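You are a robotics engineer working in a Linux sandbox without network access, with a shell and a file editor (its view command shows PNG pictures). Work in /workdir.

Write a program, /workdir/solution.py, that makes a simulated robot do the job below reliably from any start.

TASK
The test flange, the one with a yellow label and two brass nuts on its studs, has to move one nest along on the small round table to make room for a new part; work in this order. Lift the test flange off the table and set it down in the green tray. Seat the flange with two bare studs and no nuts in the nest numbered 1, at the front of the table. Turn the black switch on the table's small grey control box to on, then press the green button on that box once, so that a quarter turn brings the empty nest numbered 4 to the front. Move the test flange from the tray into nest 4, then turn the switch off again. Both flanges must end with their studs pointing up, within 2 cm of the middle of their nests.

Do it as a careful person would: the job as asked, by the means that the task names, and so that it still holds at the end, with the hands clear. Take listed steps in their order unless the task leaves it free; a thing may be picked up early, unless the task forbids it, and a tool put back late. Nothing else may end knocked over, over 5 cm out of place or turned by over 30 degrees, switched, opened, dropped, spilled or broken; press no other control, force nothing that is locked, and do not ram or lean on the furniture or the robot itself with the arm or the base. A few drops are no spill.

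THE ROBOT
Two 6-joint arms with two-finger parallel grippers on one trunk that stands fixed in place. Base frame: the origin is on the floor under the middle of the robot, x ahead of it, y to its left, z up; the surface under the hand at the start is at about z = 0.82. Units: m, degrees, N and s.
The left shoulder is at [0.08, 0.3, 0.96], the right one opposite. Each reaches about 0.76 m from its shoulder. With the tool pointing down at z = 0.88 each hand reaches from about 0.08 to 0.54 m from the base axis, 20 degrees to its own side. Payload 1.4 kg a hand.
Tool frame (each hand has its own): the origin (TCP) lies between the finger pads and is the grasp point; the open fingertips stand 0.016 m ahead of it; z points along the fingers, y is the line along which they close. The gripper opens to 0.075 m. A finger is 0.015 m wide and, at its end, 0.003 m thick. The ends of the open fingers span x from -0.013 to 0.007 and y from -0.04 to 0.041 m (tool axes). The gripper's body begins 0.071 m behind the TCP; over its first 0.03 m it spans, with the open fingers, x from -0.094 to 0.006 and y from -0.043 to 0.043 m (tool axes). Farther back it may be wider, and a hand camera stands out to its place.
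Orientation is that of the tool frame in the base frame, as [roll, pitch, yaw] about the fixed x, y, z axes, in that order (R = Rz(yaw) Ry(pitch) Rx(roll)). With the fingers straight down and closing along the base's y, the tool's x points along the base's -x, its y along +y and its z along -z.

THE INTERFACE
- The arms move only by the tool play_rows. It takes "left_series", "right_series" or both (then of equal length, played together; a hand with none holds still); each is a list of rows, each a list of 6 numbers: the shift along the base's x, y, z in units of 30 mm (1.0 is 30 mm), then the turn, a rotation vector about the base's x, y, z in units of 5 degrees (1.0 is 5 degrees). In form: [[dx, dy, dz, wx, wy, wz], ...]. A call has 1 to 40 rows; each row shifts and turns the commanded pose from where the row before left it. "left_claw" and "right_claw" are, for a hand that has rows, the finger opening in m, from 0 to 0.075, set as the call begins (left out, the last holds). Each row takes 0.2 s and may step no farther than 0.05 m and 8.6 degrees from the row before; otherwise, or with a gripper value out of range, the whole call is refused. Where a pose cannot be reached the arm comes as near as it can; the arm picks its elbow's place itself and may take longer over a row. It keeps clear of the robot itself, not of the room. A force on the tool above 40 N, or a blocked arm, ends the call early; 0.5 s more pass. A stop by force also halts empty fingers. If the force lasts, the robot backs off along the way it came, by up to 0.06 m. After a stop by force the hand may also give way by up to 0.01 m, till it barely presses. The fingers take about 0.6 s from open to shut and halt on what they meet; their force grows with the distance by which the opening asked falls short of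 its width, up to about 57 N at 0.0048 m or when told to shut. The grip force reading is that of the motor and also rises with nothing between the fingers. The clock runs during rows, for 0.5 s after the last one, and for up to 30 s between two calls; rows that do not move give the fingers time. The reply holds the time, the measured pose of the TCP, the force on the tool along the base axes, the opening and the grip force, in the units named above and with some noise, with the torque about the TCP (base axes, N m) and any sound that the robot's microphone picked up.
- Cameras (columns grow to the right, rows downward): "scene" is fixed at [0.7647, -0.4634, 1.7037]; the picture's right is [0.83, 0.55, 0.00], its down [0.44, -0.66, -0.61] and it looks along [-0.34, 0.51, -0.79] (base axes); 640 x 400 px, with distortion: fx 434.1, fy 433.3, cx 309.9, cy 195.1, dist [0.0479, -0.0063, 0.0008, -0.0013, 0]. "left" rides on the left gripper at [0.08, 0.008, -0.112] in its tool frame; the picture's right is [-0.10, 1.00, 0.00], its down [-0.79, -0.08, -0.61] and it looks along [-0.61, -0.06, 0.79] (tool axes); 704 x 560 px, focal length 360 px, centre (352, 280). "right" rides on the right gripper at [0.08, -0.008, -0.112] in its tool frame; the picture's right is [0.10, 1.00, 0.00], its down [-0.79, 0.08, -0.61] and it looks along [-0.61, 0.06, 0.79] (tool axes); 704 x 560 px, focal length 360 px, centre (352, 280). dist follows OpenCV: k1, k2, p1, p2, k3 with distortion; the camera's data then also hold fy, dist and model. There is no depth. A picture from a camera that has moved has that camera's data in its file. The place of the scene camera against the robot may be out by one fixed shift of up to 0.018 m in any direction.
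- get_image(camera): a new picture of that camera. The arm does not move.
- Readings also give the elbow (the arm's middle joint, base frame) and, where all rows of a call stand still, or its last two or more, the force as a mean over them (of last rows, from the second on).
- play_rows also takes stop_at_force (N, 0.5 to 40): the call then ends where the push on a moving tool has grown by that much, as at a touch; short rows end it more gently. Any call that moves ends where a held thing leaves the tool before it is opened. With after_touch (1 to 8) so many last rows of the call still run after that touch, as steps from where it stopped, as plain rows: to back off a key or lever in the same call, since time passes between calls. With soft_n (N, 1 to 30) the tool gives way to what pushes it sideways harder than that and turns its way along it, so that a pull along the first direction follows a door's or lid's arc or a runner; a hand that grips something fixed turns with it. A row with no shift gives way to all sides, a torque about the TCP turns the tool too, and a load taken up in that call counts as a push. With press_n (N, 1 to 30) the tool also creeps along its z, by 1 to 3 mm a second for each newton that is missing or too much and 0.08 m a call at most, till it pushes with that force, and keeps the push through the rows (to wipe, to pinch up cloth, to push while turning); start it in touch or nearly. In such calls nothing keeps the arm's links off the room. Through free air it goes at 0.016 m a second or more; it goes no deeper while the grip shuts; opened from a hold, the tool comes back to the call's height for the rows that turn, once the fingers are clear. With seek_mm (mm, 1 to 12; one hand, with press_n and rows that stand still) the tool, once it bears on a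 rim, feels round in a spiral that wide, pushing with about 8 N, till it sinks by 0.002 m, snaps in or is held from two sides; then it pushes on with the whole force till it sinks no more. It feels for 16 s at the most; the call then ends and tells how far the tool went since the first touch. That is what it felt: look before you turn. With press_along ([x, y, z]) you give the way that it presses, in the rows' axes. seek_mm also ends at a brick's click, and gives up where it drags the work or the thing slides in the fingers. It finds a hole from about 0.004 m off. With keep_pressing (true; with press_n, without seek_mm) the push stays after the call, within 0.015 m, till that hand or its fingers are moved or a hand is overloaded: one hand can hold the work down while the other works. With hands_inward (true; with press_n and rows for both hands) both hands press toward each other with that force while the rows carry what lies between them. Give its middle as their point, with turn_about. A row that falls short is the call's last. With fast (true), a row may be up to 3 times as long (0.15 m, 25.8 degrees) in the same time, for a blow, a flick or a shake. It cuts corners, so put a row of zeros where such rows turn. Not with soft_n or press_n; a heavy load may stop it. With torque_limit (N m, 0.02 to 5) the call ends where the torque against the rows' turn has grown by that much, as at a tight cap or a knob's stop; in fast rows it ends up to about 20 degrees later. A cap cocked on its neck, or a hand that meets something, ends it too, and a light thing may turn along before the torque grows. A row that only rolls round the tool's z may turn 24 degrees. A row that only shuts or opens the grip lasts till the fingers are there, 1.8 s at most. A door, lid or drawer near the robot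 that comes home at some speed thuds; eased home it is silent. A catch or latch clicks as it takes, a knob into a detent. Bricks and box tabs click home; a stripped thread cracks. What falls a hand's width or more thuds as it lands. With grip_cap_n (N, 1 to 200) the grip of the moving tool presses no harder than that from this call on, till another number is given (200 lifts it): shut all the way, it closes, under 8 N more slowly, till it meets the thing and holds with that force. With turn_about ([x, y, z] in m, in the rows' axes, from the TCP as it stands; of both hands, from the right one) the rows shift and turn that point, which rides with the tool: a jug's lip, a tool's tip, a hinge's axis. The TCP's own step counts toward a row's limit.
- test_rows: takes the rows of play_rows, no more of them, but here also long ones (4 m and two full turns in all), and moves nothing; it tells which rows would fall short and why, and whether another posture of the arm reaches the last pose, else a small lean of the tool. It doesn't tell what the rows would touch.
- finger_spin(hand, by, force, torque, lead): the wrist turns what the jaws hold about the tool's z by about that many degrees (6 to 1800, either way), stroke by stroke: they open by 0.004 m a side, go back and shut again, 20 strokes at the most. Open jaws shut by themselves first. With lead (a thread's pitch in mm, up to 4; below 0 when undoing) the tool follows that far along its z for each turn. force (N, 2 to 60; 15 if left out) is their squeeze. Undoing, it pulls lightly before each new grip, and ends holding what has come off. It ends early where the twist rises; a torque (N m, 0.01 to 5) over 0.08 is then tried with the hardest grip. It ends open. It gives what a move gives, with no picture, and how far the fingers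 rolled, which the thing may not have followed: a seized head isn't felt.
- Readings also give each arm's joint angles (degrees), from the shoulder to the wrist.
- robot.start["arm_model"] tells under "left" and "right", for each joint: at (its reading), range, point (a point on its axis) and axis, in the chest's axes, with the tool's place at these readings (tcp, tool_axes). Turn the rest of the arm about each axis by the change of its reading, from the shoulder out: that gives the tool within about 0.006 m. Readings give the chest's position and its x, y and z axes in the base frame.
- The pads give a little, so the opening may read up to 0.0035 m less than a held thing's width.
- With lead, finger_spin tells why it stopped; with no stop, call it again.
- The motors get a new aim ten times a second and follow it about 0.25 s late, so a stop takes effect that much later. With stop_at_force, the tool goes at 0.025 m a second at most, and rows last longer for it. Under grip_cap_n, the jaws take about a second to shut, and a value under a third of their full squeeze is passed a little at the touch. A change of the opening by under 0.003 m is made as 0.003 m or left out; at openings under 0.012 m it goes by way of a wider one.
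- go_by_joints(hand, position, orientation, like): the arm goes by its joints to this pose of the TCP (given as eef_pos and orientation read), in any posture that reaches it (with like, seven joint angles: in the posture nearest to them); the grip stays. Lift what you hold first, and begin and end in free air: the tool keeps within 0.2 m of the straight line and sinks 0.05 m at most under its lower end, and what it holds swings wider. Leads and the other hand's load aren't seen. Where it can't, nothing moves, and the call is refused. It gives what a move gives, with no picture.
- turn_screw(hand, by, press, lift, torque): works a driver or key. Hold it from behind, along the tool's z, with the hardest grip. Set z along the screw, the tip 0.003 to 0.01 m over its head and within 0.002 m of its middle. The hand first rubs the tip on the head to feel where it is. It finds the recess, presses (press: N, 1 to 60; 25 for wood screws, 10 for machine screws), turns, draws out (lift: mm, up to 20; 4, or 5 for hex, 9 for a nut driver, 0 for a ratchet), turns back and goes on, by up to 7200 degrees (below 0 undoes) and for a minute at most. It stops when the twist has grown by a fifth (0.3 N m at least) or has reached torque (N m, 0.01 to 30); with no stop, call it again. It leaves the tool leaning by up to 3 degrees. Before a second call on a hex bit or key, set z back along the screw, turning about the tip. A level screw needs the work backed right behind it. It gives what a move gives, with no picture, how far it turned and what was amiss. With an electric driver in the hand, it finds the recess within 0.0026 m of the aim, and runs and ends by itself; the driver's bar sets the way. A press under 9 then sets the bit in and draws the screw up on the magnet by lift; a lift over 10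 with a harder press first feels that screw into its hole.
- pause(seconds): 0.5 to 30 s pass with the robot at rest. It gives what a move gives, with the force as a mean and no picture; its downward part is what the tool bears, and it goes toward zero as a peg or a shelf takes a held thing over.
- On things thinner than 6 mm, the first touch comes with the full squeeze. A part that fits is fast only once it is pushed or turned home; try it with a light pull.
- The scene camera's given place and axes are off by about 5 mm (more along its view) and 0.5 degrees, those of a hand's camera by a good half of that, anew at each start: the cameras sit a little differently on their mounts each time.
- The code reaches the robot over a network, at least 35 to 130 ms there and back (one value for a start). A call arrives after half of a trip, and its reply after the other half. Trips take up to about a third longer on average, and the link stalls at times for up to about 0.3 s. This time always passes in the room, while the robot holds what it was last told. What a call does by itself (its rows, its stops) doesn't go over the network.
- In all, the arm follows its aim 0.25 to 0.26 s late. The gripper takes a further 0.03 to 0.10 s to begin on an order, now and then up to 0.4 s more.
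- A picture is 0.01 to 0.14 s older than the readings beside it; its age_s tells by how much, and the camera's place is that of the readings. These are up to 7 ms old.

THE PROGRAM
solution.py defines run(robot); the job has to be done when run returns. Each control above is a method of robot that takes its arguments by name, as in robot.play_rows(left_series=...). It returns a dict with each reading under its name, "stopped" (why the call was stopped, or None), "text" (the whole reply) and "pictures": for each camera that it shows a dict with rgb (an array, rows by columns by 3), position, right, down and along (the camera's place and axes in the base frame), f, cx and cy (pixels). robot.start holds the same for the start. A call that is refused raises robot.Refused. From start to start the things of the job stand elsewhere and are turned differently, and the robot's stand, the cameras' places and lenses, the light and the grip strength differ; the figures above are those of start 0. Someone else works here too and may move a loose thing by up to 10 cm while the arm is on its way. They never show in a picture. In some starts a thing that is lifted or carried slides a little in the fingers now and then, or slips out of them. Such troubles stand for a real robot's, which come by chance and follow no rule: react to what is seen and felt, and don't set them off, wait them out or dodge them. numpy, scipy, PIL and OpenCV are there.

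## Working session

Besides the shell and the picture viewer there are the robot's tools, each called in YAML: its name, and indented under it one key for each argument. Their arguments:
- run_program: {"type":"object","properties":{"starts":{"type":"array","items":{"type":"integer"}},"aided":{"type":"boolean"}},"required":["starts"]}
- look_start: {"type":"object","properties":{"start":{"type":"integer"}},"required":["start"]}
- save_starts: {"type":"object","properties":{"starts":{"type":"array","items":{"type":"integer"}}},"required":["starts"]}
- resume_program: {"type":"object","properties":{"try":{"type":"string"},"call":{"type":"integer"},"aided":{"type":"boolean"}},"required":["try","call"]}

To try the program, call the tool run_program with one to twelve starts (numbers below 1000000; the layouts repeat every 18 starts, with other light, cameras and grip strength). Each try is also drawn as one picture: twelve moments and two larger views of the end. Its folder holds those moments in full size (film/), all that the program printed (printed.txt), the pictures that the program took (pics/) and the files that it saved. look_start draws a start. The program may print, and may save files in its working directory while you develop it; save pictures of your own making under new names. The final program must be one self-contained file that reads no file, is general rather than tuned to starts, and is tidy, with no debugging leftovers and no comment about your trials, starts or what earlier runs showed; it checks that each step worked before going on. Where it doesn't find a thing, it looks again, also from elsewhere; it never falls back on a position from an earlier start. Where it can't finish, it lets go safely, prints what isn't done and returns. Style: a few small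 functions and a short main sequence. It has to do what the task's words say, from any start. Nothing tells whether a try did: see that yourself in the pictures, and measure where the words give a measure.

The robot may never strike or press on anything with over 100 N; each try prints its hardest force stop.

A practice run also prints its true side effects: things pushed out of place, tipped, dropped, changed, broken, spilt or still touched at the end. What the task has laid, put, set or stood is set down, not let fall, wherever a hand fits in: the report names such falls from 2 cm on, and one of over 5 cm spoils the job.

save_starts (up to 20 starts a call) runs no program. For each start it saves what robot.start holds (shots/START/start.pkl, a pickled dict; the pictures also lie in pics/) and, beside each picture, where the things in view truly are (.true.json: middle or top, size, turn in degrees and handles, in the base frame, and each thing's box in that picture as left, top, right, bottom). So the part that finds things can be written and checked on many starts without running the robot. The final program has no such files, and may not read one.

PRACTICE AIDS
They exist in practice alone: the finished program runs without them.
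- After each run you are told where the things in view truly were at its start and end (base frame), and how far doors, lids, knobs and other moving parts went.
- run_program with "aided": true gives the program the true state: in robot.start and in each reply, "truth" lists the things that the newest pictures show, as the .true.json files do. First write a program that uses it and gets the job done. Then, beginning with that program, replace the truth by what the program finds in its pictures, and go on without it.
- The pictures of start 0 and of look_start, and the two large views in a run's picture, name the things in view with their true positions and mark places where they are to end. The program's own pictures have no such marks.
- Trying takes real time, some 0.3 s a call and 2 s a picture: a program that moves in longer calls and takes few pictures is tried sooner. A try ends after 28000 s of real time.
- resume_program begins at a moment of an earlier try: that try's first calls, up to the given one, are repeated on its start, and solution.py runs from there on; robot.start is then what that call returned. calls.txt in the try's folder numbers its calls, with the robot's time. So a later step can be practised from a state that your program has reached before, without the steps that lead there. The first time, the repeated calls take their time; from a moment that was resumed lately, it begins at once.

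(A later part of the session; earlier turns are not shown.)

```bash
cd /workdir/dev; cat s4_cell.py
```

```text
# ---------------------------------------------------------------- the work cell: where things are

@dataclass
class Flange:
    name: str
    nuts: bool
    weight: float
    tip_height: float
    pose: np.ndarray = None

    @property
    def model(self):
        return partial(flange_model, nuts=self.nuts)


def outside(T, half, points):
    """How far the points lie outside an upright oblong block; negative within it."""
    q = np.abs((points[..., :2] - T[:2, 3]) @ T[:2, :2]) - half
    return norm(q.clip(0), axis=-1) + q.max(-1).clip(None, 0)


def first_good(fits, least):
    return next((fit.pose for fit in fits if fit.support > least and fit.shown > 0.4), None)


class Cell:
    def __init__(self, robot):
        self.robot = robot
        self.readings = dict(robot.start)
        self.arms = [Arm(robot, hand, self.readings) for hand in ("left", "right")]
        self.test, self.bare = Flange("test flange", True, 2.3, 0.0165), Flange("bare flange", False, 2.1, 0.0125)
        self.table = self.tray = self.box = None
        self.scene_shift = np.eye(4)

    def scene(self, parked=True):
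        for arm in self.arms if parked else ():
            arm.park()
        picture = self.robot.get_image(camera="scene")["pictures"]["scene"]
        return View(picture, self.scene_shift @ camera_pose(picture))

    def arm_for(self, T):
        return min(self.arms, key=lambda arm: norm(arm.base[:2] - T[:2, 3]))

    def other_arm(self, arm):
        return self.arms[arm is self.arms[0]]

    def other_flange(self, flange):
        return self.bare if flange is self.test else self.test

    def nest(self, quarters=0):
        """The nest that stands so many quarter turns on from the front, as the pose of a flange in it."""
        return self.table @ flat(0, 0, 0, 90 * quarters) @ flat(-NEST_RADIUS, 0, 0, 90)

    def floor_at(self, T):
        if apart(T, self.table) < TABLE_RADIUS and T[2, 3] > TRAY_RIM:
            return TABLE_TOP
        return TRAY_FLOOR if self.tray is not None and outside(self.tray, TRAY_HALF, T[:3, 3]) < 0 else BENCH

    def align(self, arm, view):
        """Corrects the arm's errors on the round table; false if the table does not show."""
        seen = first_good(view.search(table_model, self.table, spread(0.012, 0.01, 1.5, 2), slack=0.005, samples=4000), 0.42)
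        if seen is None:
            seen = first_good(view.search(table_model, self.table, spread(0.04, 0.03, 4, 5), slack=0.007), 0.45)
        if seen is not None:
            arm.correct(view, seen, self.table)
        return seen is not None

    def find_table(self):
        """Finds the round table and brings all three cameras into line with it; gives their views."""
        for _ in range(3):
            scene = self.scene()
            seen = first_good(scene.search(table_model, flat(0.75, 0, TABLE_TOP), spread(0.25, 0.001, 0.3, 6), (-12, 0, 12), 0.007, 50000), 0.35)
            if seen is not None:
                break
        else:
            raise Stuck("the round table is not to be seen")
        seen = scene.refine(table_model, seen, seen, spread(0.03, 0.012, 0.5, 3), 1.5).pose
        views, sights = zip(*[self.sight_table(arm, flat(*seen[:2, 3], TABLE_TOP, yaw_of(seen))) for arm in self.arms])
        self.table = flat(*np.mean(sights, 0)[:2, 3], TABLE_TOP, yaw_of(seen))
        self.scene_shift = pose(self.table[:3, 3] - seen[:3, 3])
        scene.T = self.scene_shift @ scene.T
        for arm, view, sight in zip(self.arms, views, sights):
            arm.correct(view, sight, self.table)
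        return [scene, *views]

    def sight_table(self, arm, guess):
        for distance, height in ((0.34, 1.02), (0.30, 1.05), (0.38, 1.0)):
            arm.travel(arm.vantage(guess[:3, 3], distance, height, 30), rest=1)
            view = arm.look()
            seen = first_good(view.search(table_model, guess, spread(0.055, 0.045, 6, 7), slack=0.007, samples=50000), 0.45)
            if seen is not None:
                return view, arm.correct(view, seen, guess, across=0.012)
        raise Stuck(f"the {arm.hand} hand does not see the round table")

    def views(self, near):
        """Ever new views of a place: from the scene camera with the arms away, then from the nearer hand."""
        yield self.scene()
        arm = self.arm_for(near)
        for distance, swing in ((0.10, 0), (0.16, 30), (0.16, -30), (0.02, 0)):
            arm.travel(arm.vantage(near[:3, 3], distance, near[2, 3] + 0.18, 10, swing), rest=1)
            yield arm.look()

    def spot_tray(self, view, guess=None):
        view = view.green()
        if guess is not None:
            fits = view.search(tray_model, guess, spread(0.015, 0.006, 1, 4), slack=0.004, samples=2000)
            return first_good(fits, 0.4)
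        green = view.colour[..., 1] - np.maximum(view.colour[..., 0], view.colour[..., 2]) > 0.15
        count, _, stats, middles = cv2.connectedComponentsWithStats(np.uint8(green))
        if count < 2:
            return None
        x, y, _ = view.ground(middles[1 + stats[1:, cv2.CC_STAT_AREA].argmax()], BENCH + 0.015)
        return first_good(view.search(tray_model, flat(x, y, BENCH), spread(0.07, 0.003, 0.5, 5), range(0, 180, 10), 0.007, 30000), 0.35)

    def check_tray(self, view):
        """Updates the tray's pose; true if it had not moved."""
        before, seen = self.tray, self.spot_tray(view, self.tray)
        if seen is None:
            seen = self.spot_tray(self.scene(parked=False))
        if seen is not None:
            self.tray = seen
        return apart(self.tray, before) < 0.012

    def spot_box(self, view, guess=None):
        if guess is not None:
            return first_good(view.search(box_model, guess, spread(0.025, 0.015, 3, 4), slack=0.003, samples=8000), 0.45)
        fits = view.search(box_model, flat(0.6, -0.2, BOX_TOP), spread(0.25, 0.003, 0.5, 7), (-14, 0, 14), 0.004, 60000)
        colours = [view.sample(view.colour, view.project(apply(fit.pose, [BUTTON])))[0] for fit in fits]
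        return first_good([fit for fit, (r, g, b) in zip(fits, colours) if g > max(r, b) + 0.1], 0.4)

    def is_flange(self, view, flange, fit):
        """Whether a fit lies where this flange can lie, and has brass nuts or none as it should."""
        T = fit.pose
        if abs(T[2, 3] - self.floor_at(T)) > 0.02 or T[2, 3] < TRAY_RIM and apart(T, self.table) < TABLE_RADIUS - 0.03:
            return False
        eye = view.eye(T)
        nuts = np.vstack([side(loop(circle(x, 0, 0.008), z, 0.004), eye, 1) for x in (STUD, -STUD) for z in (0.009, 0.012)])
        around = loop(PLATE * 1.2, 0, 0.01)
        warmth = [np.median(view.sample(view.colour, view.project(apply(T, e[:, :3]))) @ [1, 0, -1]) for e in (nuts, around)]
        return (warmth[0] - warmth[1] > 0.2) == flange.nuts

    def hide_tray_walls(self, view):
        corners = apply(self.tray, np.c_[oblong(0, 0, *(2 * TRAY_HALF)), np.zeros(4)])
        for a, b in zip(corners, np.roll(corners, -1, 0)):
            if np.cross(view.T[:3, 3] - a, b - a)[2] > 0:
                view.hide(np.array([a + t * (b - a) + [0, 0, z] for t in np.linspace(0, 1, 12) for z in (0, TRAY_RIM - BENCH)]))

    def spot_flange(self, view, flange, guess):
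        """The flange close to where it is thought to be."""
        if self.floor_at(guess) == TRAY_FLOOR:
            self.hide_tray_walls(view)
        fits = view.search(flange.model, guess, spread(0.015, 0.007, 5, 8), slack=0.002, samples=30000)
        return first_good([fit for fit in fits if self.is_flange(view, flange, fit)], 0.45)

    def seek_flange(self, view, flange, near, within):
        """The flange anywhere within that distance, turned any way, on the bench, in the tray or on the round table."""
        fits = []
        for z in (BENCH, TABLE_TOP):
            fits += view.search(flange.model, flat(*near[:2, 3], z), spread(within, 0.004, 1.5, 6), range(0, 180, 12), 0.004, int(2e6 * within ** 2))
        taken = [T for T in (self.nest(1), self.nest(2), self.nest(3), self.other_flange(flange).pose) if T is not None]
        fits = [fit for fit in fits if min(apart(fit.pose, T) for T in taken) > 0.05 and self.is_flange(view, flange, fit)]
        return first_good(sorted(fits, key=lambda fit: -fit.support * fit.shown), 0.42)

    def find(self, what, spot, near, first_views=()):
        """Tries spot on the views at hand and then on new ones."""
        for views in (first_views, self.views(near)):
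            for view in views:
                found = spot(view)
                if found is not None:
                    return found
        raise Stuck(f"the {what} is not to be seen")

    def survey(self):
        scene, *hands = self.find_table()
        front, bench = self.nest(), self.table @ flat(-0.32, 0, BENCH - TABLE_TOP)
        self.tray = self.find("green tray", self.spot_tray, bench @ flat(0, 0.2, 0), [scene])
        self.box = self.find("control box", self.spot_box, bench @ flat(0.1, -0.2, 0), [scene])
        self.test.pose = self.find(self.test.name, partial(self.seek_flange, flange=self.test, near=front, within=0.1), front, hands)
        self.bare.pose = self.find(self.bare.name, partial(self.seek_flange, flange=self.bare, near=bench, within=0.22), bench, [scene])

    def room(self, points, flange):
        """How far each row of points keeps from the furniture and from the flange that is not being moved."""
        other = self.other_flange(flange)
        tray, z = outside(self.tray, TRAY_HALF, points), points[..., 2]
        blocks = [(np.abs(tray + 0.003) - 0.003, TRAY_RIM), (tray, TRAY_FLOOR),
                  (norm(points[..., :2] - self.table[:2, 3], axis=-1) - TABLE_RADIUS, TABLE_TOP),
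                  (outside(self.box @ flat(0.012, -0.025, 0), [0.056, 0.066], points), BOX_TOP + 0.025),
                  (outside(other.pose, [0.055, 0.03], points), other.pose[2, 3] + STUD_TOP),
                  (points[..., 0] - 0.13, 1.0)]
        return np.min([z - BENCH] + [np.maximum(away - 0.01, z - top) for away, top in blocks], axis=(0, -1))


# ---------------------------------------------------------------- choosing grips and places

HAND = np.array([[0.006, k * y, z] for k in (1, -1) for y, z in ((0.024, 0.016), (0.026, 0), (0.032, -0.015), (0.04, -0.03), (0.054, -0.058), (0.05, -0.085))]
                + [[x, 0, -0.121] for x in (0.03, 0.045, 0.06, 0.072)]
                + [[x, y, z] for x, z in ((0.088, -0.108), (0.1, -0.124), (0.072, -0.121)) for y in (-0.02, 0.02)])


def hand_costs(cell, arm, flange, poses):
    """Infinite where the hand cannot be; else the higher, the tighter, the more askew and the more stretched it is."""
    costs, bend = np.full(len(poses), np.inf), arm.bend(poses)
    reached = bend > LEAST_BEND
    T = poses[reached]
    room = cell.room(apply(T, HAND), flange)
    askew = np.abs(T[:, 2, 1]) + np.abs(np.sin(np.arctan2(-T[:, 0, 1], T[:, 1, 1]) - np.radians(arm.bearing(T[:, :3, 3]))))
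    cost = (0.011 - room).clip(0) / 0.003 + 2 * askew + (EASY_BEND - bend[reached]).clip(0) / 4
    costs[reached] = np.where(room > 0.002, cost, np.inf)
    return costs


def rocked(T, angle):
    """The flange stood on one long side by that angle, which lifts the hand's camera clear."""
    return lifted(T, 0.0355 * abs(np.sin(np.radians(angle)))) @ pose(R=turn("x", angle))


def nest_places(cell):
    options = list(product((0, 180), (0, 6, -6, 15, -15, 30, -30, 50, -50, 70, -70), (0, 5, -5, 10, -10)))
    poses = [rocked(cell.nest() @ flat(0, 0, 0, half + yaw), rock) for half, yaw, rock in options]
    return np.array(poses), np.array([abs(yaw) / 2 + abs(rock) / 2 for _, yaw, rock in options])


def tray_places(cell):
    shifts = np.array(list(product(np.arange(-0.075, 0.08, 0.0125), np.arange(-0.0375, 0.04, 0.0125), [TRAY_FLOOR - BENCH])))
    poses, costs = [], []
    for yaw, rock in product(range(0, 360, 10), (0, 5, -5, 10, -10, 15, -15)):
        T = flat(*cell.tray[:2, 3], BENCH, yaw_of(cell.tray)) @ pose(shifts) @ rocked(flat(0, 0, 0, yaw), rock)
        rim = apply(T, np.c_[PLATE, np.zeros(len(PLATE))][::4])
        margin = np.minimum(-outside(cell.tray, TRAY_HALF - 0.005, rim), norm(rim[..., :2] - cell.table[:2, 3], axis=-1) - TABLE_RADIUS).min(1)
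        poses.append(T[margin > 0.012])
        costs.append(((0.03 - margin).clip(0) / 0.005 + norm(shifts, axis=1) / 0.1 + abs(rock) / 4)[margin > 0.012])
    return np.concatenate(poses), np.concatenate(costs)


def best_place(cell, arm, flange, held, places):
    """The cost and the pose of the hand for setting down a flange that it holds at the pose held."""
    poses = places[0] @ inv(held)
    costs = places[1] + hand_costs(cell, arm, flange, poses)
    return costs.min(), poses[costs.argmin()]


def best_grip(cell, arm, flange):
    """A pose of the hand on one of the studs with which it can also reach the front nest."""
    T = flange.pose
    end, swing, lean = np.array(list(product((STUD, -STUD), range(-70, 71, 7), range(30, 74, 2)))).T
    on_stud = np.c_[end, 0 * end, flange.tip_height + (TIP[2] - PINCH[2]) * np.cos(np.radians(lean))]
    local = hand_pose(on_stud, arm.bearing(T[:3, 3]) - yaw_of(T) + swing, lean) @ pose(-PINCH)
    costs = hand_costs(cell, arm, flange, T @ local) + lean / 5
    best, least, places = None, np.inf, nest_places(cell)
    for i in np.argsort(costs):
        if costs[i] >= least:
            break
        total = costs[i] + min(60, best_place(cell, arm, flange, inv(local[i]), places)[0])
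        if total < least:
            best, least = T @ local[i], total
    if best is None:
        raise Stuck(f"the {flange.name} lies out of the hand's reach")
    return best


def watching_pose(cell, watcher, other_hand):
    """A pose from which the watcher's camera sees the front nest, well clear of the other hand."""
    extent, nest = np.vstack([HAND, BODY_HULL, [[0, 0, -0.2]]]), cell.nest()[:3, 3]
    for distance, swing in product(np.arange(0.16, 0.3, 0.02), (20, 32)):
        T = watcher.vantage(nest, distance, 1.0, 30, -swing * np.sign(watcher.base[1]))
        if norm(apply(T, extent)[:, None] - apply(other_hand, extent), axis=2).min() > 0.1:
            break
    return T
```

```bash
cd /workdir/dev; cat s5_task.py; echo ------; cat shim.py
```

```text
# ---------------------------------------------------------------- moving a flange

def hover_over(arm, T, height=0.055):
    return arm.raised(T, T[2, 3] + height)


def look_for(cell, arm, flange):
    """Updates the flange's pose from where the hand is, or else from elsewhere; true if it had not moved."""
    view, before = arm.look(), flange.pose
    if before[2, 3] > TRAY_RIM:
        cell.align(arm, view)
    seen = cell.spot_flange(view, flange, before)
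    if seen is None:
        seek = partial(cell.seek_flange, flange=flange, near=before, within=0.16)
        flange.pose = cell.find(flange.name, seek, before, [view])
        return False
    flange.pose = seen
    return apart(seen, before) < 0.012


def pick_up(cell, arm, flange):
    """Lifts the flange by a stud and gives its pose in the hand, or None if that did not work."""
    cell.other(arm).park()
    arm.travel(hover_over(arm, best_grip(cell, arm, flange)), claw=AJAR, rest=1)
    if not look_for(cell, arm, flange):
        return None
    grip = best_grip(cell, arm, flange)
    if not (arm.travel(hover_over(arm, grip, 0.04)) and arm.move(lifted(grip, 0.002), step=0.015)):
        return None
    arm.target = grip
    if not arm.settle():
        return None
    arm.fingers(0.0)
    if not 0.005 < arm.reading("opening") < 0.0115:
        let_go(arm)
        return None
    held = inv(arm.tool()) @ flange.pose
    arm.load = (-flange.weight, apply(held, [0, 0, 0.006]))
    arm.move(grip, lifted(grip, 0.012), arm.raised(grip, max(TRAVEL_HEIGHT, grip[2, 3] + 0.045)), step=0.015)
    return held


def let_go(arm):
    arm.load = None
    arm.fingers(AJAR)
    arm.move(hover_over(arm, arm.target, 0.07), step=0.02, rest=1)


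def check_tray(cell, view):
    """Updates the tray's pose; true if it had not moved."""
    before, seen = cell.tray, cell.spot_tray(view, cell.tray)
    if seen is None:
        seen = cell.spot_tray(cell.scene())
    if seen is not None:
        cell.tray = seen
    return apart(cell.tray, before) < 0.012


def planned(cell, arm, flange, held, places):
    cost, place = best_place(cell, arm, flange, held, places(cell))
    if not np.isfinite(cost):
        raise Stuck(f"the hand finds no way to set down the {flange.name}")
    return place


def ease_down(cell, arm, flange, held, place, stir=0.0):
    """Lowers the hand until the flange bears on what is under it, slides it round by stir, and lets go."""
    if arm.holds():
        arm.move(place, step=0.01)
        arm.load = None
        around = [pose((x, 1.4 * y, -0.012)) @ place for x, y in circle(0, 0, stir, 8)[[*range(8), 0]] if stir]
        arm.move(lifted(place, -0.012), *around, lifted(place, -0.012), place, step=0.012)
    where = arm.tool() @ held
    flange.pose = flat(*where[:2, 3], cell.floor_at(where), yaw_of(where))
    let_go(arm)


def set_in_tray(cell, arm, flange, held):
    for _ in range(4):
        place = planned(cell, arm, flange, held, tray_places)
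        arm.travel(arm.raised(place, TRAVEL_HEIGHT - 0.01), step=0.025, rest=1)
        if not arm.holds() or check_tray(cell, arm.look()):
            break
    if arm.holds():
        place = planned(cell, arm, flange, held, tray_places)
        arm.move(hover_over(arm, place), lifted(place, 0.01), step=0.015)
        arm.settle(0.004, 0.006)
    ease_down(cell, arm, flange, held, place)


def seat_in_nest(cell, arm, flange, held):
    """The other hand's camera shows how the flange hangs over the nest."""
    watcher, place = cell.other(arm), planned(cell, arm, flange, held, nest_places)
    arm.travel(hover_over(arm, place, 0.04), step=0.025)
    if arm.holds():
        watcher.travel(watching_pose(cell, watcher, place), claw=OPEN, rest=1)
    for height in (0.014, 0.009):
        if not arm.holds():
            break
        view = watcher.look()
        arm.look()
        if cell.align(watcher, view):
            fit = view.search(flange.model, arm.tool() @ held, spread(0.012, 0.01, 8, 12), slack=0.003, samples=30000)[0]
            if fit.support > 0.4:
                held = inv(arm.tool()) @ fit.pose
        place = planned(cell, arm, flange, held, nest_places)
        arm.move(lifted(place, height), step=0.012)
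        arm.settle(0.0015, 0.004)
    watcher.look()
    ease_down(cell, arm, flange, held, place, stir=0.005)
    watcher.look()


def in_tray(cell, flange, strict):
    rim = apply(flange.pose, np.c_[PLATE, np.zeros(len(PLATE))])
    return outside(cell.tray, TRAY_HALF, rim).max() < 0.003 and tilt_of(flange.pose) < 8


def in_nest(cell, flange, strict):
    if strict:
        return apart(flange.pose, cell.nest()) < 0.009 and tilt_of(flange.pose) < 1.6 and flange.pose[2, 3] < TABLE_TOP + 0.0025
    return apart(flange.pose, cell.nest()) < 0.015


def transfer(cell, arm, flange, set_down, arrived):
    """Moves the flange until the hand's camera shows it in its place."""
    tries = 0
    for _ in range(14):
        held = pick_up(cell, arm, flange)
        if held is None:
            continue
        set_down(cell, arm, flange, held)
        tries += 1
        look_for(cell, arm, flange)
        if arrived(cell, flange, strict=tries < 3):
            return
    raise Stuck(f"the {flange.name} does not get to its place")


# ---------------------------------------------------------------- the control box

def switch_angle(view, box):
    """Where the blade of the switch points, in degrees from the box's own ahead."""
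    angles = np.arange(ON, OFF + 1, 3.0)
    return angles[np.argmax([view.support(blade_model, box @ flat(0, 0, 0, angle), 1.5)[0] for angle in angles])]


def look_at_box(cell, arm):
    cell.other(arm).park()
    for distance, swing in ((0.05, 0), (0.09, 15), (0.09, -15)):
        arm.travel(arm.vantage(apply(cell.box, BUTTON / 3), distance, BOX_TOP + 0.1, 30, swing), claw=OPEN, rest=1)
        view = arm.look()
        seen = cell.spot_box(view, cell.box)
        if seen is not None:
            cell.box = seen
            return switch_angle(view, seen)
    raise Stuck("the hand does not see the control box")


def hover_at_box(cell, arm, local, claw):
    """Brings the hand over a pose given in the box's frame and finds the box again from there."""
    arm.travel(hover_over(arm, cell.box @ local), claw=claw, rest=1)
    seen = cell.spot_box(arm.look(), cell.box)
    if seen is not None:
        cell.box = seen
    return seen is not None


def least_lean(arm, poses_at):
    for lean in range(26, 62, 2):
        if arm.posture(np.array([lifted(T, 0.015) for T in poses_at(lean)]))[0].all():
            return lean
    raise Stuck("the control box is out of reach")


def set_switch(cell, goal):
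    """Takes the blade of the switch between the fingers and swings the hand about its axis."""
    arm = cell.arm_for(cell.box)
    for _ in range(4):
        angle = look_at_box(cell, arm)
        if abs(angle - goal) < 10:
            return
        angles = np.linspace(angle, goal + 3 * np.sign(goal), 13)

        def arc(lean):
            return [flat(0, 0, 0, a) @ hand_pose([-0.003, 0, 0.026], 0, lean) for a in angles]

        path = arc(least_lean(arm, lambda lean: [cell.box @ T for T in arc(lean)]))
        if hover_at_box(cell, arm, path[0], 0.03) and arm.move(cell.box @ path[0], step=0.012) and arm.settle():
            arm.fingers(0.0)
            if arm.holds():
                arm.move(*[cell.box @ T for T in path[1:]], step=0.025, rest=1)
            arm.fingers(0.03)
        arm.move(hover_over(arm, arm.target), step=0.015)
    raise Stuck("the switch does not turn")


def press_button(cell, arm, force):
    """Presses the button once with the tips of the shut fingers; false if the hand did not get there."""
    tip, heading = np.array([0.005, 0, 0.016]), arm.bearing(cell.box[:3, 3]) - yaw_of(cell.box)

    def on_button(lean):
        return hand_pose(BUTTON, heading, lean) @ pose(-tip)

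    local = on_button(least_lean(arm, lambda lean: [cell.box @ on_button(lean)]) + 4)
    if not (hover_at_box(cell, arm, local, 0.0) and arm.move(lifted(cell.box @ local, 0.005), step=0.012) and arm.settle()):
        return False
    arm.move(cell.box @ local, step=0.005)
    arm.load = (force, tip)
    arm.move(lifted(cell.box @ local, -0.004), step=0.012, rest=1)
    arm.load = None
    arm.move(cell.box @ local, hover_over(arm, cell.box @ local), step=0.02)
    return True


def quarters_turned(cell, arm):
    """Watches the table until it rests with the bare flange in the front nest (0) or one nest on (1)."""
    for distance, height in ((0.33, 1.02), (0.33, 1.02), (0.30, 1.05), (0.36, 1.0), (0.30, 1.05)):
        arm.travel(arm.vantage(cell.table[:3, 3], distance, height, 30), claw=OPEN, rest=8)
        view = arm.look()
        if cell.align(arm, view):
            if view.support(ring_model, cell.nest(), 1.5)[0] > 0.3:
                return 1
            if cell.spot_flange(view, cell.bare, cell.nest()) is not None:
                return 0
    raise Stuck("it is not to be seen whether the round table has turned")


def index_table(cell):
    arm = cell.arm_for(cell.box)
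    for force in (5, 8, 11):
        if press_button(cell, arm, force) and quarters_turned(cell, cell.other(arm)) == 1:
            cell.bare.pose = cell.nest(1)
            return arm.park()
    raise Stuck("the round table does not turn")


# ---------------------------------------------------------------- the job

def run(robot):
    cell = Cell(robot)
    steps = [
        ("find the things", cell.survey),
        ("test flange into the tray", lambda: transfer(cell, cell.arm_for(cell.tray), cell.test, set_in_tray, in_tray)),
        ("bare flange into nest 1", lambda: transfer(cell, cell.arm_for(cell.bare.pose), cell.bare, seat_in_nest, in_nest)),
        ("switch on", lambda: set_switch(cell, ON)),
        ("quarter turn", lambda: index_table(cell)),
        ("test flange into nest 4", lambda: transfer(cell, cell.arm_for(cell.tray), cell.test, seat_in_nest, in_nest)),
        ("switch off", lambda: set_switch(cell, OFF)),
    ]
    for done, (_, step) in enumerate(steps):
        try:
            step()
        except Stuck as why:
            print(f"Stopped: {why}. Not done: {', '.join(name for name, _ in steps[done:])}.")
            break
    for arm in cell.arms:
        arm.park()
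------


# ======== practice-only logging ========
import pickle as _pk, traceback as _tb, sys as _sys, time as _time
np.set_printoptions(suppress=True, linewidth=250)
_LOG=[]; _FITS=[]; _T=[0.0]; _N=[0]
def _show(T): return 'None' if T is None else f"{(T[:3,3]*1000).round(1)} yaw {yaw_of(T):.1f} tilt {np.degrees(T[:2,2]).round(1)}"
def _who():
    f=_sys._getframe(2); names=[]
    while f and len(names)<3:
        n=f.f_code.co_name
        if n not in ('play','w','<lambda>','run','_run','<genexpr>','look','scene') and not n.startswith('_'): names.append(n)
        f=f.f_back
    return '<'.join(names)
class _Robot:
    def __init__(s,r): s._r=r; s.start=r.start; s.Refused=r.Refused; _LOG.append(('start',{},r.start,''))
    def __getattr__(s,name):
        def w(**kw):
            who=_who()
            try: r=getattr(s._r,name)(**kw)
            except s._r.Refused as e:
                print('REFUSED',name,e); _LOG.append((name,kw,str(e),who)); raise
            _LOG.append((name,kw,r,who)); _T[0]=r.get('time_s',_T[0]); _N[0]+=1
            if name=='get_image': print(f"#{len(_LOG)-1} picture {kw['camera']} {who}")
            elif name!='play_rows': print(f"#{len(_LOG)-1} {name} {who}",r['stopped'])
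            return r
        return w
_play=Arm.play
def _wplay(s,aims,**kw):
    who=_who(); ok=_play(s,aims,**kw); L=s.state
    extra=[l for l in L['text'].split('\n') if not l.startswith(('left_','right_','chest','time_s','left joints allow','right joints allow'))]
    e=gap(s.tool(),s.target); T=s.target
    print(f"#{len(_LOG)-1} {s.hand[0]} t={L['time_s']:.0f} {who} to={(T[:3,3]*1000).round().astype(int)} h={np.degrees(np.arctan2(-T[0,1],T[1,1])):.0f} l={180-tilt_of(T):.0f} err={(e[:3]*1000).round(1)} {np.degrees(e[3:]).round(1)} op={s.reading('opening')*1000:.1f} {'' if ok else 'EARLY'} {L['stopped'] or ''} {extra or ''}")
    _FITS.append(('play',len(_LOG)-1,s.hand,s.aim.copy(),s.target.copy(),s.bias.copy(),s.load))
    return ok
Arm.play=_wplay
_search=View.search
def _wsearch(s,model,guess,span,*a,**kw):
    r=_search(s,model,guess,span,*a,**kw); name=getattr(model,'__name__',None) or ('test' if model.keywords['nuts'] else 'bare')
    idx=next((i for i in range(len(_LOG)-1,-1,-1) if isinstance(_LOG[i][2],dict) and any(p is s.picture for p in _LOG[i][2].get('pictures',{}).values())),-1)
    print(f"     {name}@{idx} span={span[0]*1000:.0f} {_show(r[0].pose)} moved={(gap(r[0].pose,guess)[:3]*1000).round()} q={np.round([f.support for f in r[:3]],2)} shown={r[0].shown:.2f}")
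    _FITS.append(('fit',idx,name,s.T.copy(),np.packbits(s.free),guess.copy(),span.copy(),[(f.pose,f.support,f.shown) for f in r],s.picture['rgb'].shape))
    return r
View.search=_wsearch
_correct=Arm.correct
def _wcorrect(s,*a):
    _correct(s,*a); print(f"     bias {s.hand} {(s.bias[:3,3]*1000).round(1)} {np.degrees(gap(s.bias,np.eye(4))[3:]).round(1)}")
Arm.correct=_wcorrect
_angle=switch_angle
def switch_angle(*a):
    r=_angle(*a); print('     switch angle',r); return r
_run=run
def run(robot):
    try: _run(_Robot(robot))
    except Exception: print(_tb.format_exc())
    finally: _pk.dump((_LOG,_FITS),open('log.pkl','wb'))
    print('\n'*30)
```

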